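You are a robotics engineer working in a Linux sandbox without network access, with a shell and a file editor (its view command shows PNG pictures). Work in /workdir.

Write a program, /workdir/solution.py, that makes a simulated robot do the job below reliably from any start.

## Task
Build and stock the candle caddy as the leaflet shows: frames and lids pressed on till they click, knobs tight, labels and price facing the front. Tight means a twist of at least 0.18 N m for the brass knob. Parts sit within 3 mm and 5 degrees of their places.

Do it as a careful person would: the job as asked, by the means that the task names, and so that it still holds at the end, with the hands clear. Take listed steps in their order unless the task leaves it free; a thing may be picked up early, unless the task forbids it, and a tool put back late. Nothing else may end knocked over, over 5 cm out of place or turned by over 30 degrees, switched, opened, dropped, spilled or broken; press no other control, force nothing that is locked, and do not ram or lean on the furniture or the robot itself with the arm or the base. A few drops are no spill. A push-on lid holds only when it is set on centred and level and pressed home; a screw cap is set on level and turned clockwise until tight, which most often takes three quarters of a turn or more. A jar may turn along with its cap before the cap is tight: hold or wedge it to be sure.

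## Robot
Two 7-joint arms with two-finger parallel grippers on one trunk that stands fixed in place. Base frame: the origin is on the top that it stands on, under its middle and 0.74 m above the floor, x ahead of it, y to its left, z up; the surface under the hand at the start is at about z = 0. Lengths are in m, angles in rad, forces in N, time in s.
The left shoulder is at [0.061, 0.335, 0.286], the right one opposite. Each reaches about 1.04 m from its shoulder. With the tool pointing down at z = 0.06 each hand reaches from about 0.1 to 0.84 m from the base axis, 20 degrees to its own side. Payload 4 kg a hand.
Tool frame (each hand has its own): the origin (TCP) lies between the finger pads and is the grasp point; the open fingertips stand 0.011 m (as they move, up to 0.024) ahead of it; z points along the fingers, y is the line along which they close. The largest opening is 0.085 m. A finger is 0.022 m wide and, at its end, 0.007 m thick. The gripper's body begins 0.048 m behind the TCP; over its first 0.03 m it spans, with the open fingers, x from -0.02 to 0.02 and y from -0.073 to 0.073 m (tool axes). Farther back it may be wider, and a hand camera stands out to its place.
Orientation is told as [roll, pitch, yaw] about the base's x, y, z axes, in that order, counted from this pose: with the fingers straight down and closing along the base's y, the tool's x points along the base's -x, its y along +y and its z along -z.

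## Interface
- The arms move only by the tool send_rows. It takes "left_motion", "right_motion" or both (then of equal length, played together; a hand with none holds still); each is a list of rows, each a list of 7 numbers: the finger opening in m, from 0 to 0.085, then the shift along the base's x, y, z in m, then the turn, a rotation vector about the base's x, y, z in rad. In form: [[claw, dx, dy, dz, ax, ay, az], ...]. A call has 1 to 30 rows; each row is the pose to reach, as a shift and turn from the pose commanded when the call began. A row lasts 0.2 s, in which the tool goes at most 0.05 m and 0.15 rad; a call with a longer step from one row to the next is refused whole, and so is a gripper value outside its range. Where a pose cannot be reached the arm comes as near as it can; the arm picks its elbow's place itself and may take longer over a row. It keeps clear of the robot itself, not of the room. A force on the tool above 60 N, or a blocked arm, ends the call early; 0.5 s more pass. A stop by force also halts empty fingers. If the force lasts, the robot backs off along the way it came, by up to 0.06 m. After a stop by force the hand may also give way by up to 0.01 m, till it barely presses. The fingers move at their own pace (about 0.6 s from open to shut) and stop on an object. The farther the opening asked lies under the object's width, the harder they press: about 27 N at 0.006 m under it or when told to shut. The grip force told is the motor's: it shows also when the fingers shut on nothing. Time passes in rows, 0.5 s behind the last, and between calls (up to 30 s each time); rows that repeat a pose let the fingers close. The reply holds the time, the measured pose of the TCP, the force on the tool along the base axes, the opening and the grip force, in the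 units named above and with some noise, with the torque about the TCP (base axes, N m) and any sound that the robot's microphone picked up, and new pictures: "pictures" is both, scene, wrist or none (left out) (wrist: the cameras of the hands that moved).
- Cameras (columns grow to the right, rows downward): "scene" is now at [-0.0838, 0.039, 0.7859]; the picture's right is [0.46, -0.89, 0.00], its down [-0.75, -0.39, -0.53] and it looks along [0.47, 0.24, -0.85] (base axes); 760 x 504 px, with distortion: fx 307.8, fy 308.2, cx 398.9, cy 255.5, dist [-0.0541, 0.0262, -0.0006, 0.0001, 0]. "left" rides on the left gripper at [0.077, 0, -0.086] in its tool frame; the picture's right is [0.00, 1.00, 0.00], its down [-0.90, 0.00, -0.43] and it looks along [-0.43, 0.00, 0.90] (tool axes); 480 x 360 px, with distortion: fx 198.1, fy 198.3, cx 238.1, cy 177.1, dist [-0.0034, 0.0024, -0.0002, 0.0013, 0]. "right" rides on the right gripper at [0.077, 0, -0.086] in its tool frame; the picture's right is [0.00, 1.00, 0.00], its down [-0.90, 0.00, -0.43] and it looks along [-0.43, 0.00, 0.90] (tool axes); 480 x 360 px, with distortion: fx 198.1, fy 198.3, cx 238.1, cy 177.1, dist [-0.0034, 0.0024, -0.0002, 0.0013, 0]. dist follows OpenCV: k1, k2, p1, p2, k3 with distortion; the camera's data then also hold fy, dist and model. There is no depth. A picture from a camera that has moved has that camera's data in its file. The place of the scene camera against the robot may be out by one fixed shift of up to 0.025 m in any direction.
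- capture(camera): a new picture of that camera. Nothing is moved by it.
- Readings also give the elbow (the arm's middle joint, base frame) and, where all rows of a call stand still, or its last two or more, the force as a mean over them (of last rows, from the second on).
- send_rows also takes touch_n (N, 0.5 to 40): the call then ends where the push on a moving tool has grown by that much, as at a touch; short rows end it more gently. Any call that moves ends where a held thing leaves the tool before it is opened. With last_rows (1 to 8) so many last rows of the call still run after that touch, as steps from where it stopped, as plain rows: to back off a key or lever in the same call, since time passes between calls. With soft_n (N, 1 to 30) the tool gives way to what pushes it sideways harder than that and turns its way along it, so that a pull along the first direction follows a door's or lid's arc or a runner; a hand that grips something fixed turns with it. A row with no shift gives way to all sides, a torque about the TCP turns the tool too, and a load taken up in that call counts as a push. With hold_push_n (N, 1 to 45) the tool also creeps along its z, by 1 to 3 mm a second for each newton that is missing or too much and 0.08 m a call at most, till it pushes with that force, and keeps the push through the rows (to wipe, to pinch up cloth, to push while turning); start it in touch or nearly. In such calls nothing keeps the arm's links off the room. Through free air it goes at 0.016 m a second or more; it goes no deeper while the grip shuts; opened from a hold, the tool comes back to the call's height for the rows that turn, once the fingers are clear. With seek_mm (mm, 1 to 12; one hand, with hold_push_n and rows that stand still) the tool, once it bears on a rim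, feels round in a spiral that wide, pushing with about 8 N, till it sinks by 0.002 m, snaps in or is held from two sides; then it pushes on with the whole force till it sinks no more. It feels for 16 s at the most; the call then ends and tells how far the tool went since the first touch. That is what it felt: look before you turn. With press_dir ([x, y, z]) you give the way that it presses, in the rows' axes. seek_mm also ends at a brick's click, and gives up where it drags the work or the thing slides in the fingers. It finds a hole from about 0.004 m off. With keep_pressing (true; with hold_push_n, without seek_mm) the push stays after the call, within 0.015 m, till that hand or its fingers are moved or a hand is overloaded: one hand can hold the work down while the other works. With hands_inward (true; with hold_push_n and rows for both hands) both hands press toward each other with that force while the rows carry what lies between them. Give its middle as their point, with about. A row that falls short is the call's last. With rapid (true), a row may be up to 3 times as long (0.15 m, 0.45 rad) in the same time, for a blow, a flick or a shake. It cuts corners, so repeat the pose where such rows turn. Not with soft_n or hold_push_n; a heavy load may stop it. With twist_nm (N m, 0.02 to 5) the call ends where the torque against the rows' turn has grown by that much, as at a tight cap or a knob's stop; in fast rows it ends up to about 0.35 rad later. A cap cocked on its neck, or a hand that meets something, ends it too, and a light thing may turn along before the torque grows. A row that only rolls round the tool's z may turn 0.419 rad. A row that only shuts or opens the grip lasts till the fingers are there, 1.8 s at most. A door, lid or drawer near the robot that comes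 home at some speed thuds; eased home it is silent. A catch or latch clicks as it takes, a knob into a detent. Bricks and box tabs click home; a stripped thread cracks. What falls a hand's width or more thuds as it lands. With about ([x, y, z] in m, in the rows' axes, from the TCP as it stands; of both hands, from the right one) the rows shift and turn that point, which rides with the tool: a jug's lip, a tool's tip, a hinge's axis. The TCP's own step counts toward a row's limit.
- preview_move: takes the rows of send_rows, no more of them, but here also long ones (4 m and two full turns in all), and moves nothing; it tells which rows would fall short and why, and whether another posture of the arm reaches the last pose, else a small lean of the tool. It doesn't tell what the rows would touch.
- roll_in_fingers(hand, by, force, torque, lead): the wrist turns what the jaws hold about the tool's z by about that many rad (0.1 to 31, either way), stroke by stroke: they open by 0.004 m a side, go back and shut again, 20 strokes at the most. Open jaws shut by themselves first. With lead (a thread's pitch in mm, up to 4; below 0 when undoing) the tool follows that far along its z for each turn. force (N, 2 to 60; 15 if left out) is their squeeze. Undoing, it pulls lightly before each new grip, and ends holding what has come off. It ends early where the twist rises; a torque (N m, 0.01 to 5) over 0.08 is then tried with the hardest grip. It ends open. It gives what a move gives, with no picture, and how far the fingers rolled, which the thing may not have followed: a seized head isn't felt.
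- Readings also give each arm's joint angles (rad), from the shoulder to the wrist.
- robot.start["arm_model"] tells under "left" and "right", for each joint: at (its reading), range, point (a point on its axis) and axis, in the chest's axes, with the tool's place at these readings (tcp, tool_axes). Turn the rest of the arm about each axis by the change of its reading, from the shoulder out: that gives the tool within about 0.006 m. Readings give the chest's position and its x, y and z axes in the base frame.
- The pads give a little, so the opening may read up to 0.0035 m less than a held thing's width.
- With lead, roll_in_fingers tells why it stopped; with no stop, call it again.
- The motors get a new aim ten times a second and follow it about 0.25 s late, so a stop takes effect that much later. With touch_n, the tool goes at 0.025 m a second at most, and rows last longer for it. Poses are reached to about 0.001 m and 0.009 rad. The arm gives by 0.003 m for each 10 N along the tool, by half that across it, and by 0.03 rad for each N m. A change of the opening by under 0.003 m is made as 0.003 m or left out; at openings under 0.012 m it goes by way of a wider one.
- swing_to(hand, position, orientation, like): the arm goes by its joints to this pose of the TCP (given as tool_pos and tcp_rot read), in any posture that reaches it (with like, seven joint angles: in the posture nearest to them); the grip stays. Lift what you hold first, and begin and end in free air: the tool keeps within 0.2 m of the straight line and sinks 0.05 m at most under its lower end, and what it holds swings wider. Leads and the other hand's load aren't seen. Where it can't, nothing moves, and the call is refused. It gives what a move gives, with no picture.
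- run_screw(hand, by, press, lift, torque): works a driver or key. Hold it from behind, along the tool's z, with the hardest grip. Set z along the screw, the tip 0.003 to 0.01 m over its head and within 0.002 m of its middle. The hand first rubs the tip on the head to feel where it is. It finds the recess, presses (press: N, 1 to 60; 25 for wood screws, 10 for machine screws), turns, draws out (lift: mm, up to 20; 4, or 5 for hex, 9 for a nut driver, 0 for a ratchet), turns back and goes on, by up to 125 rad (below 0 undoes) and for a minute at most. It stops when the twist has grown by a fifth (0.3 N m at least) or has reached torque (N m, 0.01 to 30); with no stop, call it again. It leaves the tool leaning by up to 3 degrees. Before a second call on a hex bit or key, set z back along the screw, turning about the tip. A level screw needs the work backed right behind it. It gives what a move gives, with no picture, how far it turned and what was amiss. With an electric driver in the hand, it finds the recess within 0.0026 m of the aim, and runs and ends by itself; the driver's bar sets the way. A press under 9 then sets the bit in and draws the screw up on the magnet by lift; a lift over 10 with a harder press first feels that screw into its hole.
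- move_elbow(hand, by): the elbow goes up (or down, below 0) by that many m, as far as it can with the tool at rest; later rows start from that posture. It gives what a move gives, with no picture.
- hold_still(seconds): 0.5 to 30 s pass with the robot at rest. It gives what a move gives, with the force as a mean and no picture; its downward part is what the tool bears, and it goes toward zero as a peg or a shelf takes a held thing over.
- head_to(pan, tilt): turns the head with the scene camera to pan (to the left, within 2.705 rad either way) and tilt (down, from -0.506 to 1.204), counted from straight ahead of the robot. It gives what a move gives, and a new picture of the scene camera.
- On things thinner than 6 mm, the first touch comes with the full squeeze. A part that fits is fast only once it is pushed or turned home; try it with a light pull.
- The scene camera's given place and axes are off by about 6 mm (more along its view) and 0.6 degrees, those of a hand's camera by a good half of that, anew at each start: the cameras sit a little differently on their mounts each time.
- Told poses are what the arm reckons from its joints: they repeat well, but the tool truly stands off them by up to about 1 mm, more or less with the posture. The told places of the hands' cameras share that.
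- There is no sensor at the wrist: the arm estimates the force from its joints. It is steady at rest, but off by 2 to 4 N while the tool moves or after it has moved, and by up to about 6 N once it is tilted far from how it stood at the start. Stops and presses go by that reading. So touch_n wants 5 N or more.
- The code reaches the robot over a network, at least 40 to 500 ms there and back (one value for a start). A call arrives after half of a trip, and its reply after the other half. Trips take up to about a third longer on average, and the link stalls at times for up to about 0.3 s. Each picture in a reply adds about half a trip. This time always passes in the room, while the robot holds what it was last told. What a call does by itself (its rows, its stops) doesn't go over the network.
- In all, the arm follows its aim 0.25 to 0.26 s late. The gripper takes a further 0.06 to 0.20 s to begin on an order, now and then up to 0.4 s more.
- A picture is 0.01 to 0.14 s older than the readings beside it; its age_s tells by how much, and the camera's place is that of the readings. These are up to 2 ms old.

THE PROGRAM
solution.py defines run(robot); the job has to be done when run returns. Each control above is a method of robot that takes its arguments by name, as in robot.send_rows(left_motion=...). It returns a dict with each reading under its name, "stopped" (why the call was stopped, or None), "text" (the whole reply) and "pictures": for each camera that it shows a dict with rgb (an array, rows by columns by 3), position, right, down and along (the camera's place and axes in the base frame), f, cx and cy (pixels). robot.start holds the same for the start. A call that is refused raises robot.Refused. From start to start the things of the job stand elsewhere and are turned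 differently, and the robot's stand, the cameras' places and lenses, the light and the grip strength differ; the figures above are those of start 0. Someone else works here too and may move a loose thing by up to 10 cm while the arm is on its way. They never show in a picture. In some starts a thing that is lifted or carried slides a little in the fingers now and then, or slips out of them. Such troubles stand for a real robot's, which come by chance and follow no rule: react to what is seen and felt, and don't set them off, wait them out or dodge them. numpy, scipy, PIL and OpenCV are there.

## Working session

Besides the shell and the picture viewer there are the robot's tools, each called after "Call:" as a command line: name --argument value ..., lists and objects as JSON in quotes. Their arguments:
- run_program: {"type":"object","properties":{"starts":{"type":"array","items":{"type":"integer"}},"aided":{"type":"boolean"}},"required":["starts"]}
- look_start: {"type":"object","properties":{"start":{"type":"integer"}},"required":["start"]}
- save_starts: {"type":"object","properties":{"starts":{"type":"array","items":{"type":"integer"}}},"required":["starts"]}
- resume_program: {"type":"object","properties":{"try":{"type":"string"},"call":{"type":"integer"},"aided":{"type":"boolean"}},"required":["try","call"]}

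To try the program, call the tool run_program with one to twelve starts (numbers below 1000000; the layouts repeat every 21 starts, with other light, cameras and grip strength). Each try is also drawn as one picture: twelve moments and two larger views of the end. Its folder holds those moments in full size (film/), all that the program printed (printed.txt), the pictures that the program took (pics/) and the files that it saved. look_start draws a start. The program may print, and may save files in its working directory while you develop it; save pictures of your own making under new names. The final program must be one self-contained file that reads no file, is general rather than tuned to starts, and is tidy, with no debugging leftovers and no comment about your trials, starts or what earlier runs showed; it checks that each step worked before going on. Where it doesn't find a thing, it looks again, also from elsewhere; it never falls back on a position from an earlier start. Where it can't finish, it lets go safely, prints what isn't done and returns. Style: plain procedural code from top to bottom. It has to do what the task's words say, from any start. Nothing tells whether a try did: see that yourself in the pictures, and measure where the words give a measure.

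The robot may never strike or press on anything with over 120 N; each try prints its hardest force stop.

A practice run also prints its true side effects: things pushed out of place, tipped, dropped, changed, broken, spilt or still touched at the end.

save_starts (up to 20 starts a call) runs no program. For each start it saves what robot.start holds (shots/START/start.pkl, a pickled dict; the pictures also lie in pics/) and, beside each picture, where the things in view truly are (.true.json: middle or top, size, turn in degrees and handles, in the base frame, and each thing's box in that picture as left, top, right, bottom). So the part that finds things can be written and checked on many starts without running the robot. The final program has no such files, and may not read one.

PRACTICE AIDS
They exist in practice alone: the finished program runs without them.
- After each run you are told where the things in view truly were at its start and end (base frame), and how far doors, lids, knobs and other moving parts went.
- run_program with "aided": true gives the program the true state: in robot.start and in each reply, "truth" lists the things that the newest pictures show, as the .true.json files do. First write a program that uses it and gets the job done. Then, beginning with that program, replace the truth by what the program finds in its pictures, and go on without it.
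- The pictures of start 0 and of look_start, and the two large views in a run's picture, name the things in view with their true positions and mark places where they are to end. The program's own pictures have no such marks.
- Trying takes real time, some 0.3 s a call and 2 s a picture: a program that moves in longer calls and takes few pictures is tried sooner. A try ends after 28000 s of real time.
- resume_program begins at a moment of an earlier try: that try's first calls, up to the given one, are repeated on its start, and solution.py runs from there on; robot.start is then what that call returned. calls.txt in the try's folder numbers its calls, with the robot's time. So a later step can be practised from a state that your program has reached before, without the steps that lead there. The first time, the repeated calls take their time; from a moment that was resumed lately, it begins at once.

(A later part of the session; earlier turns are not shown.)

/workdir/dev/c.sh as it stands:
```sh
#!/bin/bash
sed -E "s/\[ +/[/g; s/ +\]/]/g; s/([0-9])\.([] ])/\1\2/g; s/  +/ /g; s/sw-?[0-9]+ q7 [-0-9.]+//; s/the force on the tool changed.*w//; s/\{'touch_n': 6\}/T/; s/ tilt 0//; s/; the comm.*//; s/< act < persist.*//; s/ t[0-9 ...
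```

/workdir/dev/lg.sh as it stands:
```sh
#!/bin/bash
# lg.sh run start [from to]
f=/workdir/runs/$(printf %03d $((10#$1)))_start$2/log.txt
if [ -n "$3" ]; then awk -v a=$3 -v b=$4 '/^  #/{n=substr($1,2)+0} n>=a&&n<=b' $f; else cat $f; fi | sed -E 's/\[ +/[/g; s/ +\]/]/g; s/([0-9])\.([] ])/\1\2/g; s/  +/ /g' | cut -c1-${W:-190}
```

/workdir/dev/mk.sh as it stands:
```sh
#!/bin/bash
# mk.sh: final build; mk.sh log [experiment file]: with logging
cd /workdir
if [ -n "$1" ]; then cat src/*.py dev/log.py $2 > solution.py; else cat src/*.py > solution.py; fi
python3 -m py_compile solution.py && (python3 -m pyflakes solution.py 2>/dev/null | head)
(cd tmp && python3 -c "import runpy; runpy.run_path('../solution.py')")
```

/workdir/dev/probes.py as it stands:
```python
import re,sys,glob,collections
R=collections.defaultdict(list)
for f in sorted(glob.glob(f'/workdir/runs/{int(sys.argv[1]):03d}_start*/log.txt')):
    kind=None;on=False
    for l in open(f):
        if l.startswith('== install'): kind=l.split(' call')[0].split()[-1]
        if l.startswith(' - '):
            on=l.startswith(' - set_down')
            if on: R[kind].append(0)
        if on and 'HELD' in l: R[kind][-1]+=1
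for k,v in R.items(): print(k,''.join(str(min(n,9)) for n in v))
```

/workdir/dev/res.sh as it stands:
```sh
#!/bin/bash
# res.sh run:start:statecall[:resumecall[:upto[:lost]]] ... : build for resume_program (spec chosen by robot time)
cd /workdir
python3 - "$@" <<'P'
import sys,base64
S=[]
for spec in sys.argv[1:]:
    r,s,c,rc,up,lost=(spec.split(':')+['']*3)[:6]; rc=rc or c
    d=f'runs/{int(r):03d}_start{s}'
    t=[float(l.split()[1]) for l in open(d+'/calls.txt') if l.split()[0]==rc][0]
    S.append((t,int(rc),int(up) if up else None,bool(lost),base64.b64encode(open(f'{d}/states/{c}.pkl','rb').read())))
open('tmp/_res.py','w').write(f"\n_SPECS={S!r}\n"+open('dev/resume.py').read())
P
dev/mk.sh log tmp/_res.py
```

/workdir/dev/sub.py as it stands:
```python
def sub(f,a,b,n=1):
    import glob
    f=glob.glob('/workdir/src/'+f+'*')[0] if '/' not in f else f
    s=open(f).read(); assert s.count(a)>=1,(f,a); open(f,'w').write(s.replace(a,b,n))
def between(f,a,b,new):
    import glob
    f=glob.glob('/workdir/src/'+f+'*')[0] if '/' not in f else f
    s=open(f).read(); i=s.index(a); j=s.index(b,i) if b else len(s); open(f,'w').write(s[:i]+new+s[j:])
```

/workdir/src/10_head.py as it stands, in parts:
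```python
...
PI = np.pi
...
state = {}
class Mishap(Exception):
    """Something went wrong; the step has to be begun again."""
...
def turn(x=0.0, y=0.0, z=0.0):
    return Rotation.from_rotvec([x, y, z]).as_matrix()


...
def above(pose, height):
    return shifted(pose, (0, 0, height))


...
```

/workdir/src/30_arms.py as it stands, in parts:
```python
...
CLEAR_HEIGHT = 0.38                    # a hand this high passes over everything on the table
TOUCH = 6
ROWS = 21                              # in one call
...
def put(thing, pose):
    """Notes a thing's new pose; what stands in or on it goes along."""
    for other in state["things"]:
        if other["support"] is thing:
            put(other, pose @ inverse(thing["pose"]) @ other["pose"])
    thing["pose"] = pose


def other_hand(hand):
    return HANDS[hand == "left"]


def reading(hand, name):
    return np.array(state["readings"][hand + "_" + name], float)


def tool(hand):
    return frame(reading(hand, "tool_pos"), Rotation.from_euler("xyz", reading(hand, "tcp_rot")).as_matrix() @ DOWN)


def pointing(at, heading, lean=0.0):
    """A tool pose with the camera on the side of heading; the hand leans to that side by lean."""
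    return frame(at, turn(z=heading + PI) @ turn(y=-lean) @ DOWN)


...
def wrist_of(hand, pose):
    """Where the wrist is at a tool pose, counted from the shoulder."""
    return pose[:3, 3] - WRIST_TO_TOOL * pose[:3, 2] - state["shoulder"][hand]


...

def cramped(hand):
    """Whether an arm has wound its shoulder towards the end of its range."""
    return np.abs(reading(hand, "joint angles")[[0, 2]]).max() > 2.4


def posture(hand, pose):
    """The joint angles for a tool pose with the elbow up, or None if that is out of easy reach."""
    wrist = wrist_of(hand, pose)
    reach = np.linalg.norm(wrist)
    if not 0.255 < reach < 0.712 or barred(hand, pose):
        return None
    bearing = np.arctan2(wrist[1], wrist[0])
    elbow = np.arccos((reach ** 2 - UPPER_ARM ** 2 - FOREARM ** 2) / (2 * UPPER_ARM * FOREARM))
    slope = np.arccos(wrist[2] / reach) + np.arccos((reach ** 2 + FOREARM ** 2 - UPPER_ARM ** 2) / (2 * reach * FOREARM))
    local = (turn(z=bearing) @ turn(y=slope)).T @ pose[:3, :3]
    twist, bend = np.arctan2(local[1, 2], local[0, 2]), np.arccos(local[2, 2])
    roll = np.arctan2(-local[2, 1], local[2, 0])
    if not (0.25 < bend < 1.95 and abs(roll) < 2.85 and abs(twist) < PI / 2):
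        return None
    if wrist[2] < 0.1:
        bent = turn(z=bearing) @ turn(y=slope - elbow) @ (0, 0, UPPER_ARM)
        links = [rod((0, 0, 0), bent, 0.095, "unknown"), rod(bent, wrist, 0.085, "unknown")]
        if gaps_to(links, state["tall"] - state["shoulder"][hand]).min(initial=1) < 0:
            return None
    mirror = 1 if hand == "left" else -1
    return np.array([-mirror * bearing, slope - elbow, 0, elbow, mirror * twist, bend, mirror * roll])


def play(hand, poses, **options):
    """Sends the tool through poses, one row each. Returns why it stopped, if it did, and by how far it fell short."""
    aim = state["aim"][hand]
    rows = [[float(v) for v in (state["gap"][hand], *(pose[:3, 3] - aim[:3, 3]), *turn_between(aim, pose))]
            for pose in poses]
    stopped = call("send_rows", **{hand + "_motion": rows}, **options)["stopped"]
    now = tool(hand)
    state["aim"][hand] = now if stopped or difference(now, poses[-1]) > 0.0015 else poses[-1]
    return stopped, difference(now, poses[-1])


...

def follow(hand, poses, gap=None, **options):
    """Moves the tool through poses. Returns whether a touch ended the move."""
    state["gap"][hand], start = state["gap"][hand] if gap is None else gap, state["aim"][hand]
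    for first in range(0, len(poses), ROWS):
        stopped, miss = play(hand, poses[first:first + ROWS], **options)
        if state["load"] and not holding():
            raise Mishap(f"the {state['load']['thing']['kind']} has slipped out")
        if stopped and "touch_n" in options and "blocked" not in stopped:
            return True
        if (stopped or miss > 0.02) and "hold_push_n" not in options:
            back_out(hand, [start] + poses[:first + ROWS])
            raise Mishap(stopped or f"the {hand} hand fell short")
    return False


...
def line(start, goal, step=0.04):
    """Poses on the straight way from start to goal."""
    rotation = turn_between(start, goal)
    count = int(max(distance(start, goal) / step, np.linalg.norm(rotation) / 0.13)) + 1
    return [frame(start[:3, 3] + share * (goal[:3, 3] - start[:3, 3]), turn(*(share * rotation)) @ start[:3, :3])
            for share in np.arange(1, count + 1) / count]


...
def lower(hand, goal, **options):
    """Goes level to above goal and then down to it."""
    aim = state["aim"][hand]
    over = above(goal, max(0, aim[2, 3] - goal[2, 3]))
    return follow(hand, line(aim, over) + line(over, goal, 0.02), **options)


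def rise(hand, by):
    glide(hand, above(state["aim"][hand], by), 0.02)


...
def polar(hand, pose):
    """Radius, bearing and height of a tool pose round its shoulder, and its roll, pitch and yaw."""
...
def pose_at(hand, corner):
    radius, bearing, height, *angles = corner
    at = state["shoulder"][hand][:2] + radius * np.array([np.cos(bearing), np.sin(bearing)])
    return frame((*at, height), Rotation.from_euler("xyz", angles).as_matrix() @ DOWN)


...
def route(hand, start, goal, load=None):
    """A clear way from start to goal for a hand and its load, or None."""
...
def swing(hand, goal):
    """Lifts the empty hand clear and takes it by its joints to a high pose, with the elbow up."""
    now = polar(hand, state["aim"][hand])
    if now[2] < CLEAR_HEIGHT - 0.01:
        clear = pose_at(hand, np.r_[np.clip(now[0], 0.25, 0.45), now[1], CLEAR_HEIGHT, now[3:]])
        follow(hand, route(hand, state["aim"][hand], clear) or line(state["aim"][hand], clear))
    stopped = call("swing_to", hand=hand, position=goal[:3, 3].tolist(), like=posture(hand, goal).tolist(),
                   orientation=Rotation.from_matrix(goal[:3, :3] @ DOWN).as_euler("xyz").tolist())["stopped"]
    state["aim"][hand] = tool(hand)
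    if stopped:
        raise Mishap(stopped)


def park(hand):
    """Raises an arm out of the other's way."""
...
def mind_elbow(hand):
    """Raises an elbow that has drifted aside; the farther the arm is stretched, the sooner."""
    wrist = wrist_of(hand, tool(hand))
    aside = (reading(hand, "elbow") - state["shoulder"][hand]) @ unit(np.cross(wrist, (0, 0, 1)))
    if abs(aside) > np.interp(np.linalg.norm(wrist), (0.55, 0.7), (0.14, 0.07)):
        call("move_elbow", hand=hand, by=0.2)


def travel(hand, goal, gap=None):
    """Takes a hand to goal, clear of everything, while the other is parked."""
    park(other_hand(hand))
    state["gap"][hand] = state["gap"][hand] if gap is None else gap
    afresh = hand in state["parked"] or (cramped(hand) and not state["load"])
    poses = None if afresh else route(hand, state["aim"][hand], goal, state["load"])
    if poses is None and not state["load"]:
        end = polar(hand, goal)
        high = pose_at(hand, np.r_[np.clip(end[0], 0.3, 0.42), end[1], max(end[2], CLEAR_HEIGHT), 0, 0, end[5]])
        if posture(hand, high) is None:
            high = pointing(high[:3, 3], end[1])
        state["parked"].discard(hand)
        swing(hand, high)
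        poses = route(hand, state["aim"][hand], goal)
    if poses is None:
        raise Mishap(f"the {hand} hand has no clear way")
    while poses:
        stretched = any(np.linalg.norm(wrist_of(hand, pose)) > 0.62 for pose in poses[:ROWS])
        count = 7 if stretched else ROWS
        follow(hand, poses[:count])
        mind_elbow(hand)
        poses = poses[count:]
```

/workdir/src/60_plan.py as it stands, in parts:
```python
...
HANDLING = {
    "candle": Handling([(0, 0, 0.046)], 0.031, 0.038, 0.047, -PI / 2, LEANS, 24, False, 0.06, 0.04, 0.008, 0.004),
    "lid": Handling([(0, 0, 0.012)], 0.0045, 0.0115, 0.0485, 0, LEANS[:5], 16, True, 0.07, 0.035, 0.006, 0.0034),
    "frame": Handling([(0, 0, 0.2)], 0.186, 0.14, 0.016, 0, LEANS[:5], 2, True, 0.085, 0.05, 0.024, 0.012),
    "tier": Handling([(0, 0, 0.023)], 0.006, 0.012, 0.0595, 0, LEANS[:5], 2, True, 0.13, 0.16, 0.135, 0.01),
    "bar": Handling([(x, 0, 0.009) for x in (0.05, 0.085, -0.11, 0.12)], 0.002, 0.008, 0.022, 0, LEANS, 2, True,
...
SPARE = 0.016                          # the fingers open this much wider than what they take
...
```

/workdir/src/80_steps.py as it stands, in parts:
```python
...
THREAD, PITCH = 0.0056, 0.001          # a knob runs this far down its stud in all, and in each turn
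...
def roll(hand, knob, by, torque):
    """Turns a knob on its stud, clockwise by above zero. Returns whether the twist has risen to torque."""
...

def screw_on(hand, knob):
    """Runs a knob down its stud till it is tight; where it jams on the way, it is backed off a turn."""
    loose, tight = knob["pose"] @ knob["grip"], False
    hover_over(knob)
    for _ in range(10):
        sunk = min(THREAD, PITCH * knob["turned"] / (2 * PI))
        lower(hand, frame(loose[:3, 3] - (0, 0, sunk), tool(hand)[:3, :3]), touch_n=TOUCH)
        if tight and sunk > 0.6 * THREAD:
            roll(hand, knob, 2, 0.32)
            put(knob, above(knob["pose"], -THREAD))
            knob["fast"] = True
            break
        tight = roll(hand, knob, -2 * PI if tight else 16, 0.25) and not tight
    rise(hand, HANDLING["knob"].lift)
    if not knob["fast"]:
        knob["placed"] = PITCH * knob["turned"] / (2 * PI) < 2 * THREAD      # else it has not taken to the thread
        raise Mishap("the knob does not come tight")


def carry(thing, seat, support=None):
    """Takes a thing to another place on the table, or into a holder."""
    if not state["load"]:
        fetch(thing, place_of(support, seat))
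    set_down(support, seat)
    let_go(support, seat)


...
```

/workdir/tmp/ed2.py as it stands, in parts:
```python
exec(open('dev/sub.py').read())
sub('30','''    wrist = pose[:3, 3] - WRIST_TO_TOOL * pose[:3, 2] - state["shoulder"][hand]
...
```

```bash
cd /workdir && cat > tmp/ed3.py <<'E'
exec(open('dev/sub.py').read())
between('30','def cramped','def posture','')
sub('30','def play(hand','''def cramped(hand):
    """Whether an arm has wound itself so far out of its easy posture that a joint would soon be at its end."""
    easy = posture(hand, tool(hand))
    return easy is None or (np.abs(reading(hand, "joint angles") - easy)[[0, 2, 6]] > (1.7, 2, 1)).any()


def play(hand''')
sub('30','def follow(hand, poses, gap=None, **options):','def follow(hand, poses, gap=None, slack=0.02, **options):')
sub('30','miss > 0.02) and','miss > slack) and')
sub('30','''    now = polar(hand, state["aim"][hand])
    if now[2] < CLEAR_HEIGHT - 0.01:
        clear = pose_at(hand, np.r_[np.clip(now[0], 0.25, 0.45), now[1], CLEAR_HEIGHT, now[3:]])
        follow(hand, route(hand, state["aim"][hand], clear) or line(state["aim"][hand], clear))
''','''    aim = state["aim"][hand]
    if aim[2, 3] < CLEAR_HEIGHT - 0.01:
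        now = polar(hand, aim)
        clear = pose_at(hand, np.r_[np.clip(now[0], 0.25, 0.45), now[1], CLEAR_HEIGHT, now[3:]])
        follow(hand, route(hand, aim, clear) or line(aim, above(aim, CLEAR_HEIGHT - aim[2, 3])), slack=np.inf)
''')
between('30','def travel(hand',None,'''def set_out(hand, goal):
    """Returns a clear way to goal; an empty hand is swung above it first if it is parked, cramped or boxed in."""
    afresh = hand in state["parked"] or (cramped(hand) and not state["load"])
    poses = None if afresh else route(hand, state["aim"][hand], goal, state["load"])
    if poses is None and not state["load"]:
        end = polar(hand, goal)
        high = pose_at(hand, np.r_[np.clip(end[0], 0.3, 0.42), end[1], max(end[2], CLEAR_HEIGHT), 0, 0, end[5]])
        state["parked"].discard(hand)
        swing(hand, pointing(high[:3, 3], end[1]) if posture(hand, high) is None else high)
        poses = route(hand, state["aim"][hand], goal)
    if poses is None:
        raise Mishap(f"the {hand} hand has no clear way")
    return poses


def travel(hand, goal, gap=None):
    """Takes a hand to goal, clear of everything, while the other is parked."""
    park(other_hand(hand))
    state["gap"][hand] = state["gap"][hand] if gap is None else gap
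    poses, may_restart = set_out(hand, goal), not state["load"]
    while poses:
        stretched = any(np.linalg.norm(wrist_of(hand, pose)) > 0.62 for pose in poses[:ROWS])
        count = 7 if stretched else ROWS
        follow(hand, poses[:count])
        mind_elbow(hand)
        poses = poses[count:]
        if may_restart and cramped(hand):
            poses, may_restart = set_out(hand, goal), False
''')
E
python3 tmp/ed3.py; cat > dev/m.sh <<'E'
#!/bin/bash
# m.sh run start before after [pattern]: context of the mishaps
f=/workdir/runs/$(printf %03d $((10#$1)))_start$2/log.txt
grep -v "plan \|OOR\|as the arm can: row 1'\|fingers rolled" $f | grep -B$3 -A$4 "MISHAP.*$5" | /workdir/dev/c.sh | sed -E "s/ J-?[0-9.]+,-?[0-9.]+//; s/ < .*//"
E
chmod +x dev/m.sh; dev/m.sh 31 23 6 16 "frame has\|MISHAP.*tier\|MISHAP.*bar"
```

```text
 #310 l 1 p[234.1 -143.3 215.4] F[1 0 0] gap16.1 
 fit@312 frame q0.93 n195 x1 moved [0.2 -0.3 -0] [-0 0 1] at [233.8 -142.8 6] ERR -0.2 1.2 -0.0 yaw 0.3
 #313 l 5 p[233.3 -143.1 301] F[1 0 -2] gap16.1 
 - set_down
 #314 l 18 p[364.5 355.9 271.6] F[1 -0 -1] gap16.1 
 fit@316 frame HELD NONE q0.25 n51 x5 moved [-5.5 0.6 11.1] [-2 -19 3] at [363.4 361.8 51.3] ERR -1.6 5.8 19.3 yaw 0.4
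!!! MISHAP ('the frame has shifted in the fingers',) call 316 check_load
 - set_down
 #318 l 1 p[364.5 355.7 271.8] F[1 -0 -1] gap16.1 
 fit@320 frame HELD NONE q0.25 n50 x5 moved [-5.6 0.8 11.4] [-3 -20 3] at [363.2 361.8 51] ERR -1.8 5.8 19.0 yaw 0.4
!!! MISHAP ('the frame has shifted in the fingers',) call 320 check_load
 - put_back
 - set_down
 #322 l 18 p[233.4 -145.2 266.9] F[-1 0 4] gap16.1 
 fit@324 frame HELD q0.94 n187 x3 moved [-8.7 0.8 29.7] [-3 -37 0] at [231.2 -136 27.9] ERR -1.8 5.0 -0.1 yaw 0.4 tilt 2
 fit@324 rack q0.97 n100 x1 moved [1.4 0.5 -0] [0 0 14] at [227.3 -98.7 -0] 
 #325 l 2 T p[234.8 -139.2 270.7] F[-0 0 -3] gap16.1 
 #326 l 1 p[234.9 -140.4 274.3] F[0 -0 -2] gap16.1 
 #327 l 15 T p[234.9 -140.5 267.5] F[-0 1 -2] gap16.1  STOP 
 #328 l 2 p[234.8 -140.6 296.3] F[1 1 -2] gap16.1 
 fit@330 frame HELD q0.93 n159 x5 moved [-3.1 0.7 1.7] [-2 -9 -1] at [233.4 -138.3 54.4] ERR -1.6 2.7 -1.6 yaw -0.1 tilt 1
 fit@330 rack q0.95 n79 x1 moved [0.3 0.2 -0] [-0 0 2] at [227.1 -98.4 -0] 
 #331 l 3 T p[234.3 -143 274.6] F[0 1 -0] gap16.1 
 #332 l 1 p[234.5 -142.2 275.5] F[0 -0 -1] gap16.1 
 #333 l 1 p[234.5 -142.3 275.2] F[0 -1 -2] gap16.1 
 #334 l 1 p[234 -141 274.4] F[1 -2 -1] gap16.1 
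 #335 l 15 T p[234.2 -142.3 245.3] F[2 0 0] gap16.1  STOP 
--
 #364 l 1 p[567.7 286.4 24.5] F[1 1 -1] gap76.0 
 #365 l 1 p[567.8 286.4 24.8] F[-1 1 0] gap59.2 
 fit@367 tier q0.95 n463 x1 moved [0.3 0.9 0] [-0 0 0] at [567.1 286.8 0] ERR -0.9 0.8 0.0 yaw 0.4
 #368 l 7 p[567.3 286.6 154.7] F[-1 0 -3] gap59.2 
 - set_down
 #369 l 7 p[567.4 286.7 323.7] F[-0 1 1] gap52.0  STOP the held thing left the tool
!!! MISHAP ('the tier has slipped out',) call 369 follow
 #371 l 3 p[567.3 286.9 373.4] F[-0 -1 -1] gap52.4 
 - search
 #372 l 4 p[566.9 220 308.6] F[-0 0 -1] gap52.4 
 fit@374 tier q1.00 n154 x1 moved [-1.2 -3.5 -0] [0 -0 4] at [570.5 285.2 0] ERR -0.5 0.2 0.0 yaw -0.4
 - look_ahead
 #375 l 7 p[361.1 210.8 311.4] F[0 0 -0] gap85.2 
 fit@377 base q0.97 n324 x1 moved [-0 0.1 0] [-0 -0 -0] at [361.3 210.6 -0] ERR -0.7 0.6 -0.0 yaw -0.4
 - fetch
 #378 l 10 p[570.6 285.1 154.7] F[-0 1 -0] gap76.4 
 fit@380 tier q1.00 n205 x1 moved [0.3 0.1 -0] [0 -0 0] at [570.4 285.5 0] ERR -0.6 0.5 0.0 yaw -0.4
 #381 l 8 T p[570.7 285.3 23.7] F[-0 0 -0] gap76.4 
 #382 l 1 p[570.9 285.3 24.2] F[-1 2 0] gap59.2 
 fit@384 tier q0.88 n422 x5 moved [-0.4 0.4 0] [-0 0 -1] at [569.9 285.2 0] ERR -1.1 0.2 0.0 yaw -0.5
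 #385 l 7 p[569.9 285.4 154.7] F[1 -0 -3] gap59.2 
 - set_down
 #386 l 7 p[502 248 342] F[1 1 -4] gap59.2 
--
 #521 r 3 p[225.3 298.5 108.5] F[-1 -1 0] gap38.4 
 fit@523 bar q0.99 n207 x3 moved [-2.8 2.1 0] [0 -0 33] at [230.3 248.9 0] ERR -1.7 -0.1 0.0 yaw 0.3
 #524 r 6 T p[222.3 294.2 26.3] F[-1 0 2] gap38.4 
 #525 r 1 p[222.4 294.2 26.2] F[-1 -1 2] gap22.1 
 fit@527 bar q0.96 n128 x1 moved [0.4 0.5 0] [0 -0 1] at [229.8 249.2 0] ERR -1.2 0.2 0.0 yaw 0.4
 #528 r 5 p[221.6 293.6 86.8] F[-2 0 0] gap11.5  STOP the held thing left the tool
!!! MISHAP ('the bar has slipped out',) call 528 follow
 #530 r 3 p[221.4 293.6 136.8] F[-1 0 -0] gap14.4 
 - search
 #531 r 12 p[173.5 105.3 379.7] F[-0 -0 1] gap14.4 
 #532 r swing_to p[419.9 -330.1 660.3] F[-0 -1 -0] gap14.4 
 #533 l swing_to p[359.1 301.3 380.7] F[1 1 0] gap0.0 
 #534 l 5 p[254.6 311.1 308.1] F[-1 1 0] gap0.0 
 fit@536 bar q0.98 n160 x1 moved [0.2 1.9 -0] [0 0 12] at [227.9 249 0] ERR -2.1 0.0 0.0 yaw 0.1
 - examine bar 3 [227.9 249 0] [0 -0 101.1]
 #537 l 21 p[234.3 226.4 307.9] F[-0 2 -1] gap0.0 
 #538 l 8 p[226.5 214.7 123.1] F[0 0 -0] gap0.0 
 examined@540 (0, 0) q1.00 n140 | (1, 0) q0.56 n78 -> [228.2 252 -0] [0 0 -78.9] 9s
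 TRUE middle err [-1.8 3 -0.1] yaw 101.0
 - look_ahead
 #541 l 9 p[266.1 188.1 378.8] F[-2 2 -1] gap0.0 
 #542 l swing_to p[254.4 633 660.2] F[0 0 -1] gap0.0 
 #543 r swing_to p[251 43.7 379.6] F[-1 -2 0] gap14.4 
```

```bash
cd /workdir && dev/m.sh 31 22 3 5; dev/m.sh 31 37 2 4; dev/m.sh 31 36 2 6 slipped;  dev/m.sh 31 27 5 9 "sit right\|MISHAP.*missed"; python3 dev/probes.py 31
```

```text
 #288 l 1 p[479 244.4 24.2] F[0 2 0] gap59.2 
 fit@290 tier q0.92 n477 x5 moved [-0.1 -0.5 0] [0 -0 -2] at [479 244.8 0] ERR -0.0 -0.2 0.0 yaw -0.4
 #291 l 7 p[479 243.7 98] F[0 3 0] gap51.9  STOP the held thing left the tool
!!! MISHAP ('the tier has slipped out',) call 291 follow
 #293 l 3 p[479.1 243.6 148.4] F[1 1 -2] gap51.9 
 - search
 #294 l 7 p[452.8 183.6 309] F[1 2 1] gap51.9 
 fit@296 tier q1.00 n148 x1 moved [0.5 0.9 0] [-0 0 -3] at [479.8 244.1 0] ERR 0.8 -0.9 0.0 yaw 0.4
 - look_ahead
 fit@125 green candle q0.87 n125 x5 moved [1.1 0.3 0] [-0 -0 0] at [324.4 467.1 0] ERR -0.6 1.1 0.0 yaw -0.2
 #126 l 4 p[324.9 466.1 108.2] F[-1 -0 -2] gap39.1  STOP the held thing left the tool
!!! MISHAP ('the green candle has slipped out',) call 126 follow
 #128 l 3 p[324.5 465.4 158] F[-0 -1 -1] gap39.1 
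 - search
 #129 l 6 p[386.7 441.6 308.1] F[-1 1 0] gap39.1 
 fit@131 green candle q0.97 n30 x1 moved [0.8 -1.6 -0] [-0 -0 0] at [326.2 467.2 0] ERR 0.2 0.2 0.0 yaw 0.8
--
 fit@195 lid q0.92 n71 x5 moved [1 1 0] [0 -0 -0] at [404.8 15.5 0] ERR -0.2 1.5 1.0 yaw 0.0 tilt 2
 #196 l 4 p[405.5 14.3 94.7] F[0 0 -0] gap41.6  STOP the held thing left the tool
!!! MISHAP ('the lid has slipped out',) call 196 follow
 #198 l 3 p[404.6 13.7 144.2] F[0 -0 -2] gap41.6 
 - search
 #199 l 7 p[465.3 -10.8 308.5] F[0 1 0] gap41.6 
 fit@201 lid q1.00 n32 x2 moved [-15.6 -10.8 -0] [-0 -0 -0] at [408.8 -3 0] ERR -153.2 60.0 0.0 yaw 0.0
 fit@360 brown candle q0.82 n154 x5 moved [-1.5 0.1 0] [0 -0 0] at [452.3 660.7 0] ERR 1.3 -0.3 0.0 yaw -0.1
 #361 l 4 p[450.4 660.4 111.8] F[1 -0 0] gap40.2  STOP the held thing left the tool
!!! MISHAP ('the brown candle has slipped out',) call 361 follow
 #363 l 3 p[450.3 660.5 162] F[0 -0 0] gap40.2 
 - search
 #364 l 6 p[426.6 723.3 308.8] F[-0 0 2] gap40.2 
 fit@366 brown candle q0.94 n30 x1 moved [10.6 3.4 -0] [-0 0 -0] at [443 654.5 0] ERR 1.0 -0.5 0.0 yaw -4.1
 - examine brown candle 5 [443 654.5 0] [0 -0 -164.1]
 #367 l 7 p[429.9 686.4 180.2] F[0 -2 2] gap40.2 
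 front@166 False turned 0.0 off camera -35 ERR 0.4 -0.6 -0.3 yaw -11.5
 #167 l 21 p[239.3 178.2 156.8] F[1 -0 -1] gap63.2 
 #168 l 19 p[228.9 182.2 156.8] F[2 2 -0] gap63.2 
 fit@170 green candle q0.75 n39 x17 moved [-0.6 -0.1 0] [0 0 -0] at [245.7 190 11.7] ERR 0.7 0.0 -0.3 yaw -11.5
 front@170 True turned 11.1 off camera 44 ERR 0.7 0.0 -0.3 yaw -0.4
!!! MISHAP ('the green candle does not sit right',) call 170 inspect
 - find_front
 #171 l 5 p[261.5 190 156.9] F[1 0 -0] gap63.2 
 fit@173 green candle q0.94 n33 x1 moved [-0 -0.1 -0] [-0 -0 -0] at [245.6 190 11.7] ERR 0.6 0.0 -0.3 yaw -0.4
 front@173 False turned 0.0 off camera 21 ERR 0.6 0.0 -0.3 yaw -0.4
 #174 l 5 p[229.8 183.6 156.5] F[0 -1 -0] gap63.2 
 fit@176 green candle q0.75 n40 x17 moved [-0 0.2 0] [0 -0 0] at [245.8 190 11.7] ERR 0.8 0.0 -0.3 yaw -0.4
 front@176 True turned 0.1 off camera 44 ERR 0.8 0.0 -0.3 yaw -0.3
 - fetch
 #177 l 7 p[249.6 167.4 380.6] F[0 0 -1] gap63.2 
--
 fit@256 lid q1.00 n72 x1 moved [-7.3 -3.2 0] [0 0 -0] at [392.7 -47.2 0] ERR -0.3 0.8 0.0 yaw 0.0
 #257 l 5 T p[394.6 -49.3 26.7] F[3 2 -1] gap64.3 
 #258 l 1 p[394.6 -49.3 26.7] F[3 2 -1] gap41.1 
 #259 l 1 p[394.6 -49.3 26.6] F[3 2 -1] gap64.3 
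 #260 l 4 p[394.6 -49.7 96.9] F[2 1 -2] gap64.3 
!!! MISHAP ('the fingers have missed the lid',) call 260 fetch
 - fetch
 #261 l 1 p[394.8 -49.7 96.7] F[2 1 -3] gap64.3 
 fit@263 lid q1.00 n76 x1 moved [0.4 -0.1 0] [0 0 -0] at [378.9 -120.7 0] ERR -0.1 0.3 0.0 yaw 0.0
 fit@263 lid NONE q0.00 n0 x17 moved [0 0 0] [0 0 0] at [392.7 -47.2 0] ERR 13.7 73.8 0.0 yaw 0.0
!!! MISHAP ('the lid is not where it was',) call 263 sight
 - search
 #264 l 7 p[416.9 -71.8 309.8] F[-2 1 -2] gap64.3 
 #265 l 1 p[440.1 -94.6 308.3] F[2 -1 -2] gap64.3 
 fit@267 lid NONE q0.00 n0 x17 moved [0 0 0] [0 0 0] at [392.7 -47.2 0] ERR 13.7 73.8 0.0 yaw 0.0
candle 11111111111111111111111111111111111111111111111111111111111111
lid 111111111111111111111111111111111111111111111111111111111111
frame 1111121111111111111111111111
tier 1011111111111
bar 111121111111
knob 111111111111111111111
sign 111112111111111
```

```bash
cd /workdir; dev/res.sh 31:26:467::16 31:27:643::16 31:36:515::16
```

```text
(no output)
```

Call:
resume_program --try "031_start36" --call 515 --aided true

```text
start 36: the program ran to its end; ended at 1291 s after 52 calls; force stops 0; side effects: none; picture: runs/032_start36/film.png
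truly, at the start (base frame, m): caddy base middle [0.393, 0.266, 0.018], turned 95.0 degrees; upper tier middle [0.559, 0.29, 0.014], turned 95.0 degrees; wooden handle bar middle [0.229, 0.248, 0.008], turned 90.0 degrees; small brown candle middle [0.429, 0.477, 0.031], turned 128.0 degrees; small green candle middle [0.437, 0.58, 0.031], turned 58.0 degrees; small brown candle middle [0.45, 0.661, 0.031], turned -164.0 degrees; small green candle middle [0.201, 0.483, 0.031], turned 90.0 degrees; small brown candle middle [0.281, 0.627, 0.031], turned 166.0 degrees; chalk price sign middle [0.558, 0.618, 0.023], turned 66.0 degrees; end frame middle [0.292, -0.143, 0.131], turned 100.0 degrees; brass knob middle [0.496, 0.509, 0.012], turned 102.0 degrees; end frame middle [0.277, -0.054, 0.131], turned 100.0 degrees; brass knob middle [0.582, 0.514, 0.012], turned -14.0 degrees; small candle lid middle [0.572, 0.019, 0.009], turned 87.0 degrees; small candle lid middle [0.542, -0.053, 0.009], turned 72.0 degrees; small candle lid middle [0.463, -0.216, 0.009], turned 61.0 degrees
truly, at the end (base frame, m): caddy base middle [0.393, 0.266, 0.018], turned 95.0 degrees; upper tier middle [0.387, 0.265, 0.142], turned 95.0 degrees; wooden handle bar middle [0.386, 0.265, 0.242], turned 95.0 degrees; small brown candle middle [0.394, 0.182, 0.043], turned 95.0 degrees; small green candle middle [0.386, 0.265, 0.043], turned 96.0 degrees; small brown candle middle [0.381, 0.315, 0.162], turned 95.0 degrees; small green candle middle [0.39, 0.215, 0.162], turned 95.0 degrees; small brown candle middle [0.379, 0.349, 0.043], turned 96.0 degrees; chalk price sign middle [0.558, 0.618, 0.023], turned 66.0 degrees; end frame middle [0.373, 0.41, 0.137], turned 95.0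 degrees; brass knob middle [0.399, 0.121, 0.262], turned 20.0 degrees; end frame middle [0.399, 0.121, 0.137], turned 95.0 degrees; brass knob middle [0.373, 0.41, 0.262], turned -31.0 degrees; small candle lid middle [0.386, 0.265, 0.077], turned 112.0 degrees; small candle lid middle [0.39, 0.215, 0.196], turned 100.0 degrees; small candle lid middle [0.381, 0.315, 0.196], turned 111.0 degrees
The caddy is built and stocked.
```

Call:
resume_program --try "031_start27" --call 643 --aided true

```text
start 27: the program ran to its end; ended at 2108 s after 405 calls; force stops 0; side effects: none; picture: runs/033_start27/film.png
truly, at the start (base frame, m): caddy base middle [0.252, 0.19, 0.018], turned 92.0 degrees; upper tier middle [0.41, 0.184, 0.014], turned 84.0 degrees; wooden handle bar middle [0.147, 0.177, 0.008], turned -88.0 degrees; small brown candle middle [0.281, 0.428, 0.031], turned 132.0 degrees; small green candle middle [0.198, 0.389, 0.031], turned -104.0 degrees; small brown candle middle [0.271, 0.645, 0.031], turned 124.0 degrees; small green candle middle [0.204, 0.461, 0.031], turned 78.0 degrees; chalk price sign middle [0.357, 0.632, 0.023], turned 68.0 degrees; end frame middle [0.119, -0.178, 0.131], turned 97.0 degrees; brass knob middle [0.416, 0.433, 0.012], turned 79.0 degrees; end frame middle [0.108, -0.088, 0.131], turned 97.0 degrees; brass knob middle [0.296, 0.536, 0.012], turned 81.0 degrees; small candle lid middle [0.393, -0.048, 0.009], turned 86.0 degrees; small candle lid middle [0.379, -0.121, 0.009], turned 97.0 degrees; small candle lid middle [0.419, -0.204, 0.009], turned -46.0 degrees; small candle lid middle [0.246, -0.081, 0.009], turned 64.0 degrees
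truly, at the end (base frame, m): caddy base middle [0.252, 0.189, 0.018], turned 92.0 degrees; upper tier middle [0.245, 0.19, 0.142], turned 92.0 degrees; wooden handle bar middle [0.246, 0.19, 0.242], turned 92.0 degrees; small brown candle middle [0.243, 0.273, 0.043], turned 91.0 degrees; small green candle middle [0.245, 0.189, 0.043], turned 92.0 degrees; small brown candle middle [0.247, 0.103, 0.043], turned 92.0 degrees; small green candle middle [0.244, 0.141, 0.162], turned 92.0 degrees; small brown candle middle [0.242, 0.239, 0.162], turned 92.0 degrees; chalk price sign middle [0.357, 0.632, 0.023], turned 68.0 degrees; end frame middle [0.241, 0.334, 0.137], turned 92.0 degrees; brass knob middle [0.249, 0.044, 0.262], turned -4.0 degrees; end frame middle [0.249, 0.044, 0.137], turned 91.0 degrees; brass knob middle [0.241, 0.334, 0.268], turned -131.0 degrees; small candle lid middle [0.245, 0.189, 0.077], turned 112.0 degrees; small candle lid middle [0.243, 0.273, 0.077], turned 99.0 degrees; small candle lid middle [0.242, 0.239, 0.196], turned -21.0 degrees
Trying again: the knob does not come tight
Trying again: the knob does not come tight
Trying again: the knob does not come tight
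Trying again: the knob does not come tight
Trying again: the knob does not come tight
Trying again: the knob does not come tight
Trying again: the knob does not come tight
Trying again: the knob does not come tight
Trying again: the knob does not come tight
Trying again: the knob does not come tight
Trying again: the knob does not come tight
Trying again: the knob does not come tight
Stopped: the knob does not come tight.
```

```bash
cd /workdir && cat > dev/j.sh <<'E'
#!/bin/bash
# j.sh run start [from to]: log with joint columns
/workdir/dev/lg.sh $1 $2 $3 $4 | sed -E "s/(left|right) hand out of reach, approached as far as the arm can/OOR/; s/F\[[^]]*\] //; s/np.float64//; s/'force': 20, //; s/ t[0-9]+ / /; s/STOP the (force|twist).*/STOP/; s/\{'touch_n': 6\}/T/" | grep -v "OOR: row 1'" | cut -c1-${W:-150}
E
chmod +x dev/j.sh; dev/j.sh 33 27 | head -64; grep -c . runs/033_start27/log.txt; dev/j.sh 32 36 | grep -i "swing\|MISH"
```

```text
== install knob call 643 real 949 cpu 1
 - look_ahead
 plan knob [0.296 0.536] left e0.15 head -90 lean 0.0 0.1s
 #644 l 1 p[248.4 43.9 380.2] gap42.2 sw-229 q7 3.06 J0.0,-1.9
 #645 l swing_to p[359.1 306 380.2] gap42.2 sw-3 q7 -1.64 J-0.1,-0.2
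 #646 l 5 p[240.6 315.8 328.7] gap42.2 sw24 q7 -1.55 J-0.1,-0.1
 #649 l 21 p[251.7 329.9 329.5] gap42.2 sw-63 q7 0.77 J0.5,0.3
 #650 l 15 p[259.2 341.2 329.1] gap42.2 sw-151 q7 2.33 J1.0,0.7
 #651 l move_elbow {'by': 0.2} p[259.1 341.1 329.1] gap42.2 sw-79 q7 2.56 J0.6,0.4
 #654 l 17 p[228.5 347.4 329.8] gap42.2 sw-21 q7 0.84 J0.0,0.1
 stud@656 q0.87 n41 moved [-0.4 -0 -0] ERR 0.1 0.2 -0.0 yaw 0.2 tilt 0
 plan knob [0.296 0.536] left e0.03 head -0 lean 0.0 0.1s
 - fetch
 plan knob [0.296 0.536] left e0.03 head -0 lean 0.0 0.1s
 #657 l 13 p[294.6 536.2 97.8] gap42.2 sw39 q7 0.99 J-0.4,0.4
 fit@659 knob q0.91 n42 x17 moved [-0 0.3 0] [0 -0 -0] at [295.5 536.2 0] ERR -0.5 0.2 0.0 yaw 0.0 tilt 0
 plan knob [0.296 0.536] left e0.02 head -23 lean 0.0 0.1s
 #660 l 8 T p[294.9 536 27.5] gap42.2 sw17 q7 1.37 J-0.6,0.1
 #661 l 1 p[294.8 535.9 27.6] gap25.2 sw17 q7 1.37 J-0.6,0.1
 fit@663 knob q1.00 n30 x1 moved [0.4 0.5 0] [-0 0 -0] at [294.9 536.1 0] ERR -0.1 1.1 0.0 yaw 0.0 tilt 0
 #664 l 4 p[295.3 535.6 98.2] gap25.2 sw22 q7 1.28 J-0.5,0.2
 - set_down
 #665 l 16 p[240.7 334.1 317.9] gap25.2 sw6 q7 1.22 J-0.1,-0.1
 fit@667 knob HELD q0.92 n24 x5 moved [0.6 0.2 -0.9] [-3 15 0] at [241.2 333.3 292.2] ERR 0.2 0.3 1.2 yaw 0.0 tilt 0
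 #668 l 3 T p[240.5 334.7 292.8] gap25.2 sw6 q7 1.20 J-0.1,-0.1
 #669 l 1 p[241.1 334 294.1] gap25.2 sw8 q7 1.19 J-0.1,-0.1
 #670 l 14 T p[240.9 334.5 284.2] gap25.2 sw7 q7 1.19 J-0.1,-0.1 STOP
 #671 l roll_in_fingers {'by': 3, 'lead': (1.0), 'torque': 0.25} p[241.5 332.7 283.3] gap38.4 sw-280 q7 3.06 J1.7,0.8
 TEXT ['fingers rolled: 3.002', 'strokes: 2']
 #672 l 1 p[241.5 332.7 283.3] gap41.1 sw-280 q7 3.06 J1.7,0.8
 - let_go
 #673 l 1 p[241.5 332.7 283.3] gap41.1 sw-280 q7 3.06 J1.7,0.8
 #674 l 4 p[241.1 332.7 353.2] gap41.1 sw-288 q7 2.92 J1.9,0.6
 - screw_on
 #675 l 5 T p[241 332.7 282.8] gap41.1 sw-298 q7 2.90 J1.9,0.7
 #676 l roll_in_fingers {'by': 16, 'lead': (1.0), 'torque': 0.25} p[241.7 332.6 282.9] gap24.8 sw-299 q7 2.90 J1.9,0.8 STOP the wrist has no room to r
 TEXT ['fingers rolled: 0.0', 'strokes: 0']
 #677 l 1 p[241.7 332.7 282.9] gap41.1 sw-299 q7 2.90 J1.9,0.8
 #678 l 2 T p[241.7 332.6 282.9] gap41.1 sw-299 q7 2.90 J1.9,0.8
 #679 l roll_in_fingers {'by': 16, 'lead': (1.0), 'torque': 0.25} p[241.7 332.7 282.9] gap24.8 sw-299 q7 2.90 J1.9,0.8 STOP the wrist has no room to r
 TEXT ['fingers rolled: 0.0', 'strokes: 0']
 #680 l 1 p[241.7 332.7 282.9] gap41.1 sw-299 q7 2.90 J1.9,0.8
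 #681 l 2 T p[241.7 332.7 282.9] gap41.1 sw-299 q7 2.90 J1.9,0.8
 #682 l roll_in_fingers {'by': 16, 'lead': (1.0), 'torque': 0.25} p[241.7 332.7 282.9] gap24.8 sw-299 q7 2.90 J1.9,0.8 STOP the wrist has no room to r
 TEXT ['fingers rolled: 0.0', 'strokes: 0']
 #683 l 1 p[241.7 332.7 282.9] gap41.1 sw-299 q7 2.90 J1.9,0.8
 #684 l 2 T p[241.7 332.7 282.9] gap41.1 sw-299 q7 2.90 J1.9,0.8
 #685 l roll_in_fingers {'by': 16, 'lead': (1.0), 'torque': 0.25} p[241.6 332.7 282.8] gap24.8 sw-299 q7 2.90 J1.9,0.8 STOP the wrist has no room to r
 TEXT ['fingers rolled: 0.0', 'strokes: 0']
 #686 l 1 p[241.6 332.7 282.8] gap41.1 sw-299 q7 2.90 J1.9,0.8
 #687 l 2 T p[241.6 332.7 282.8] gap41.1 sw-299 q7 2.90 J1.9,0.8
 #688 l roll_in_fingers {'by': 16, 'lead': (1.0), 'torque': 0.25} p[241.7 332.7 282.8] gap24.8 sw-299 q7 2.90 J1.9,0.8 STOP the wrist has no room to r
 TEXT ['fingers rolled: 0.0', 'strokes: 0']
 #689 l 1 p[241.6 332.7 282.8] gap41.1 sw-299 q7 2.90 J1.9,0.8
 #690 l 2 T p[241.7 332.7 282.8] gap41.1 sw-299 q7 2.90 J1.9,0.8
 #691 l roll_in_fingers {'by': 16, 'lead': (1.0), 'torque': 0.25} p[241.7 332.7 282.8] gap24.8 sw-299 q7 2.90 J1.9,0.8 STOP the wrist has no room to r
 TEXT ['fingers rolled: 0.0', 'strokes: 0']
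 #692 l 1 p[241.6 332.7 282.7] gap41.1 sw-299 q7 2.90 J1.9,0.8
 #693 l 2 T p[241.6 332.7 282.7] gap41.1 sw-299 q7 2.90 J1.9,0.8
 #694 l roll_in_fingers {'by': 16, 'lead': (1.0), 'torque': 0.25} p[241.7 332.7 282.8] gap24.8 sw-299 q7 2.90 J1.9,0.8 STOP the wrist has no room to r
 TEXT ['fingers rolled: 0.0', 'strokes: 0']
 #695 l 1 p[241.6 332.7 282.7] gap41.1 sw-299 q7 2.90 J1.9,0.8
 #696 l 2 T p[241.6 332.7 282.7] gap41.1 sw-299 q7 2.90 J1.9,0.8
 #697 l roll_in_fingers {'by': 16, 'lead': (1.0), 'torque': 0.25} p[241.7 332.7 282.8] gap24.8 sw-299 q7 2.90 J1.9,0.8 STOP the wrist has no room to r
554
 #525 l swing_to p[390.9 402.8 380.1] gap42.1 sw-9 q7 -2.54 J-0.4,-0.1
 #567 l swing_to p[254.5 632.4 660.2] gap42.1 sw-6 q7 -0.00 J-1.0,0.0
```

```bash
cd /workdir && cat > tmp/ed4.py <<'E'
exec(open('dev/sub.py').read())
between('80','def screw_on','def carry','''def screw_on(hand, knob):
    """Runs a knob down its stud till it is tight; where it jams on the way, it is backed off a turn."""
    how, loose = HANDLING["knob"], knob["pose"] @ knob["grip"]
    start, stiff = pointing(loose[:3, 3], polar(hand, loose)[1] + 1), False    # from here the wrist has room to roll
    for _ in range(10):
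        sunk = min(THREAD, PITCH * knob["turned"] / (2 * PI))
        travel(hand, above(start, how.lift), how.width + SPARE)
        lower(hand, above(start, -sunk), touch_n=TOUCH)
        if not stiff:
            stiff = roll(hand, knob, 16, 0.25)
        elif sunk < 0.6 * THREAD:
            roll(hand, knob, -2 * PI, 0.25)
            stiff = False
        else:
            roll(hand, knob, 2, 0.32)
            knob["fast"] = True
        rise(hand, how.lift)
        if knob["fast"]:
            put(knob, above(knob["pose"], -THREAD))
            return
    knob["placed"] = PITCH * knob["turned"] / (2 * PI) < 2 * THREAD      # else it has not taken to the thread
    raise Mishap("the knob does not come tight")


''')
E
python3 tmp/ed4.py; dev/res.sh 31:27:643::16
```

```text
(no output)
```

Call:
resume_program --try "031_start27" --call 643 --aided true

```text
start 27: the program ran to its end; ended at 1711 s after 58 calls; force stops 0; side effects: none; picture: runs/034_start27/film.png
truly, at the start (base frame, m): caddy base middle [0.252, 0.19, 0.018], turned 92.0 degrees; upper tier middle [0.41, 0.184, 0.014], turned 84.0 degrees; wooden handle bar middle [0.147, 0.177, 0.008], turned -88.0 degrees; small brown candle middle [0.281, 0.428, 0.031], turned 132.0 degrees; small green candle middle [0.198, 0.389, 0.031], turned -104.0 degrees; small brown candle middle [0.271, 0.645, 0.031], turned 124.0 degrees; small green candle middle [0.204, 0.461, 0.031], turned 78.0 degrees; chalk price sign middle [0.357, 0.632, 0.023], turned 68.0 degrees; end frame middle [0.119, -0.178, 0.131], turned 97.0 degrees; brass knob middle [0.416, 0.433, 0.012], turned 79.0 degrees; end frame middle [0.108, -0.088, 0.131], turned 97.0 degrees; brass knob middle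 [0.296, 0.536, 0.012], turned 81.0 degrees; small candle lid middle [0.393, -0.048, 0.009], turned 86.0 degrees; small candle lid middle [0.379, -0.121, 0.009], turned 97.0 degrees; small candle lid middle [0.419, -0.204, 0.009], turned -46.0 degrees; small candle lid middle [0.246, -0.081, 0.009], turned 64.0 degrees
truly, at the end (base frame, m): caddy base middle [0.252, 0.189, 0.018], turned 92.0 degrees; upper tier middle [0.244, 0.19, 0.142], turned 92.0 degrees; wooden handle bar middle [0.246, 0.19, 0.242], turned 92.0 degrees; small brown candle middle [0.243, 0.273, 0.043], turned 91.0 degrees; small green candle middle [0.245, 0.189, 0.043], turned 92.0 degrees; small brown candle middle [0.247, 0.103, 0.043], turned 92.0 degrees; small green candle middle [0.244, 0.14, 0.162], turned 92.0 degrees; small brown candle middle [0.243, 0.239, 0.162], turned 93.0 degrees; chalk price sign middle [0.357, 0.632, 0.023], turned 68.0 degrees; end frame middle [0.241, 0.334, 0.137], turned 92.0 degrees; brass knob middle [0.249, 0.044, 0.262], turned -4.0 degrees; end frame middle [0.249, 0.045, 0.137], turned 91.0 degrees; brass knob middle [0.241, 0.334, 0.262], turned 21.0 degrees; small candle lid middle [0.245, 0.189, 0.077], turned 113.0 degrees; small candle lid middle [0.243, 0.273, 0.077], turned 99.0 degrees; small candle lid middle [0.243, 0.239, 0.196], turned -21.0 degrees
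The caddy is built and stocked.
```

```bash
cd /workdir && dev/j.sh 34 27 670 720; ls runs/034_start27; cat runs/034_start27/printed.txt | head -5
```

```text
 #670 l 14 T p[240.4 334.2 283.9] gap25.2 sw11 q7 1.22 J-0.1,-0.1 STOP
 #671 l roll_in_fingers {'by': 3, 'lead': (1.0), 'torque': 0.25} p[240.9 333.8 283.2] gap38.4 sw-282 q7 3.07 J1.7,0.8
 TEXT ['fingers rolled: 3.002', 'strokes: 2']
 #672 l 1 p[240.9 333.8 283.2] gap41.1 sw-282 q7 3.07 J1.7,0.8
 - let_go
 #673 l 1 p[240.9 333.8 283.2] gap41.1 sw-282 q7 3.07 J1.7,0.8
 #674 l 4 p[240.5 333.2 353.4] gap41.1 sw-289 q7 2.92 J1.8,0.6
 - screw_on
 #675 l 3 p[309.9 334.5 379.8] gap41.1 sw-269 q7 3.04 J2.0,0.8
 #676 l swing_to p[359.7 336.3 379.9] gap41.1 sw-8 q7 -1.01 J0.2,0.2
 #677 l 4 p[240.5 334.5 353.8] gap41.1 sw-30 q7 -1.07 J0.2,0.1
 #678 l 5 T p[241 333.9 282.9] gap41.1 sw-25 q7 -1.06 J0.1,0.1
 #679 l roll_in_fingers {'by': 16, 'lead': (1.0), 'torque': 0.25} p[240.5 334.1 279.7] gap38.4 sw-159 q7 1.93 J1.0,0.7
 TEXT ['fingers rolled: 16.005', 'strokes: 6']
 #680 l 1 p[240.5 334.1 279.6] gap41.1 sw-159 q7 1.93 J1.0,0.7
 #681 l 4 p[241 334.6 350] gap41.1 sw-166 q7 1.92 J1.0,0.6
 #682 l 21 p[241.2 334.6 352.8] gap41.1 sw-38 q7 -0.04 J0.2,0.2
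 #683 l 9 p[241.1 334.4 352.9] gap41.1 sw-3 q7 -0.99 J-0.0,-0.0
 #684 l 5 T p[241.2 334.4 280.3] gap41.1 sw-2 q7 -0.99 J-0.0,-0.0
 #685 l roll_in_fingers {'by': 16, 'lead': (1.0), 'torque': 0.25} p[240.7 334 276.5] gap38.4 sw-150 q7 1.92 J1.0,0.6
 TEXT ['fingers rolled: 16.005', 'strokes: 6']
 #686 l 1 p[240.7 334 276.5] gap41.5 sw-150 q7 1.92 J1.0,0.6
 #687 l 4 p[239.9 334.3 346.5] gap41.5 sw-160 q7 1.91 J1.0,0.6
 #688 l 21 p[240.3 334.2 353.2] gap41.5 sw-39 q7 -0.04 J0.2,0.2
 #689 l 9 p[240.6 334 353.6] gap41.5 sw-3 q7 -0.99 J-0.0,-0.0
 #690 l 5 T p[240.3 333.5 277.2] gap41.5 sw-2 q7 -0.98 J-0.0,-0.0
 #691 l roll_in_fingers {'by': 16, 'lead': (1.0), 'torque': 0.25} p[240.6 334 277.2] gap39.1 sw-72 q7 1.23 J0.5,0.4 STOP
 TEXT ['fingers rolled: 3.124', 'strokes: 3']
 #692 l 1 p[240.6 334 277.2] gap42.2 sw-72 q7 1.23 J0.5,0.4
 #693 l 4 p[241 333.9 347.3] gap42.2 sw-79 q7 1.22 J0.5,0.3
 #694 l 21 p[240.7 334 353.9] gap42.2 sw10 q7 -0.83 J-0.1,-0.1
 #695 l 1 p[240.7 333.9 353.8] gap42.2 sw15 q7 -0.93 J-0.2,-0.1
 #696 l 5 T p[241.2 334 278.1] gap42.2 sw12 q7 -0.93 J-0.2,-0.1
 #697 l roll_in_fingers {'by': 2, 'lead': (1.0), 'torque': 0.32} p[241.1 334.2 277.8] gap39.1 sw3 q7 -0.62 J-0.1,-0.0 STOP
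 TEXT ['fingers rolled: 0.192', 'strokes: 2']
 #698 l 1 p[241.1 334.2 277.8] gap42.2 sw3 q7 -0.62 J-0.1,-0.0
 #699 l 4 p[241.1 334.6 347.7] gap42.2 sw5 q7 -0.61 J-0.1,-0.0
 - withdraw
 #700 l 3 p[310.1 336 379.6] gap42.2 sw-1 q7 -0.63 J-0.1,-0.1
 #701 l swing_to p[254.1 633 660.2] gap42.2 sw-8 q7 0.00 J-1.0,0.0
END calls 701 real 314 cpu 2
calls.txt
film
film.png
log.txt
pics
printed.txt
solution.py
states
views.pkl
The caddy is built and stocked.
```

```bash
cd /workdir && python3 - <<'E'
import re,glob
for f in sorted(glob.glob('runs/03[1-4]_start*/log.txt')):
    L=open(f).read().split('== install')
    out=[]
    for b in L:
        if not b.startswith(' knob'): continue
        r=re.findall(r"roll_in_fingers \{'by': (\S+),.*?(STOP the twist|STOP \w+ \w+|\n)[^\n]*?\n?\s*TEXT \['fingers rolled: (\S+?)'",b)
        tot=0;s=''
        for by,st,x in r:
            tot+=float(x)
            if 'twist' in st or by=='2': s+=f" {'T' if 'twist' in st else 'n'}{tot:.1f}"
        out.append(s)
    print(f[5:16],'|'.join(out))
E
```

```text
031_start22  T38.0 T38.0| T37.8 T37.9
031_start23  T38.0 T38.1| T38.1 n40.1
031_start26  T37.9 T38.6|
031_start27  T38.2 n40.2|
031_start28  T37.8 T37.8| T37.9 T37.9
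031_start31  T37.7 T37.7| T37.9 T37.9
031_start32  T38.2 T38.2| T38.0 T38.1
031_start33  T38.2 T38.3| T38.2 T39.0
031_start34  T37.3 T37.3| T38.0 T38.1
031_start36  T37.9 T37.9|
031_start37  T37.5 T38.9| T37.3 n39.3
031_start38  T37.8 T37.9| T38.5 T39.3
032_start36  T37.8 T37.8
033_start27 
034_start27  T38.1 T38.3
```

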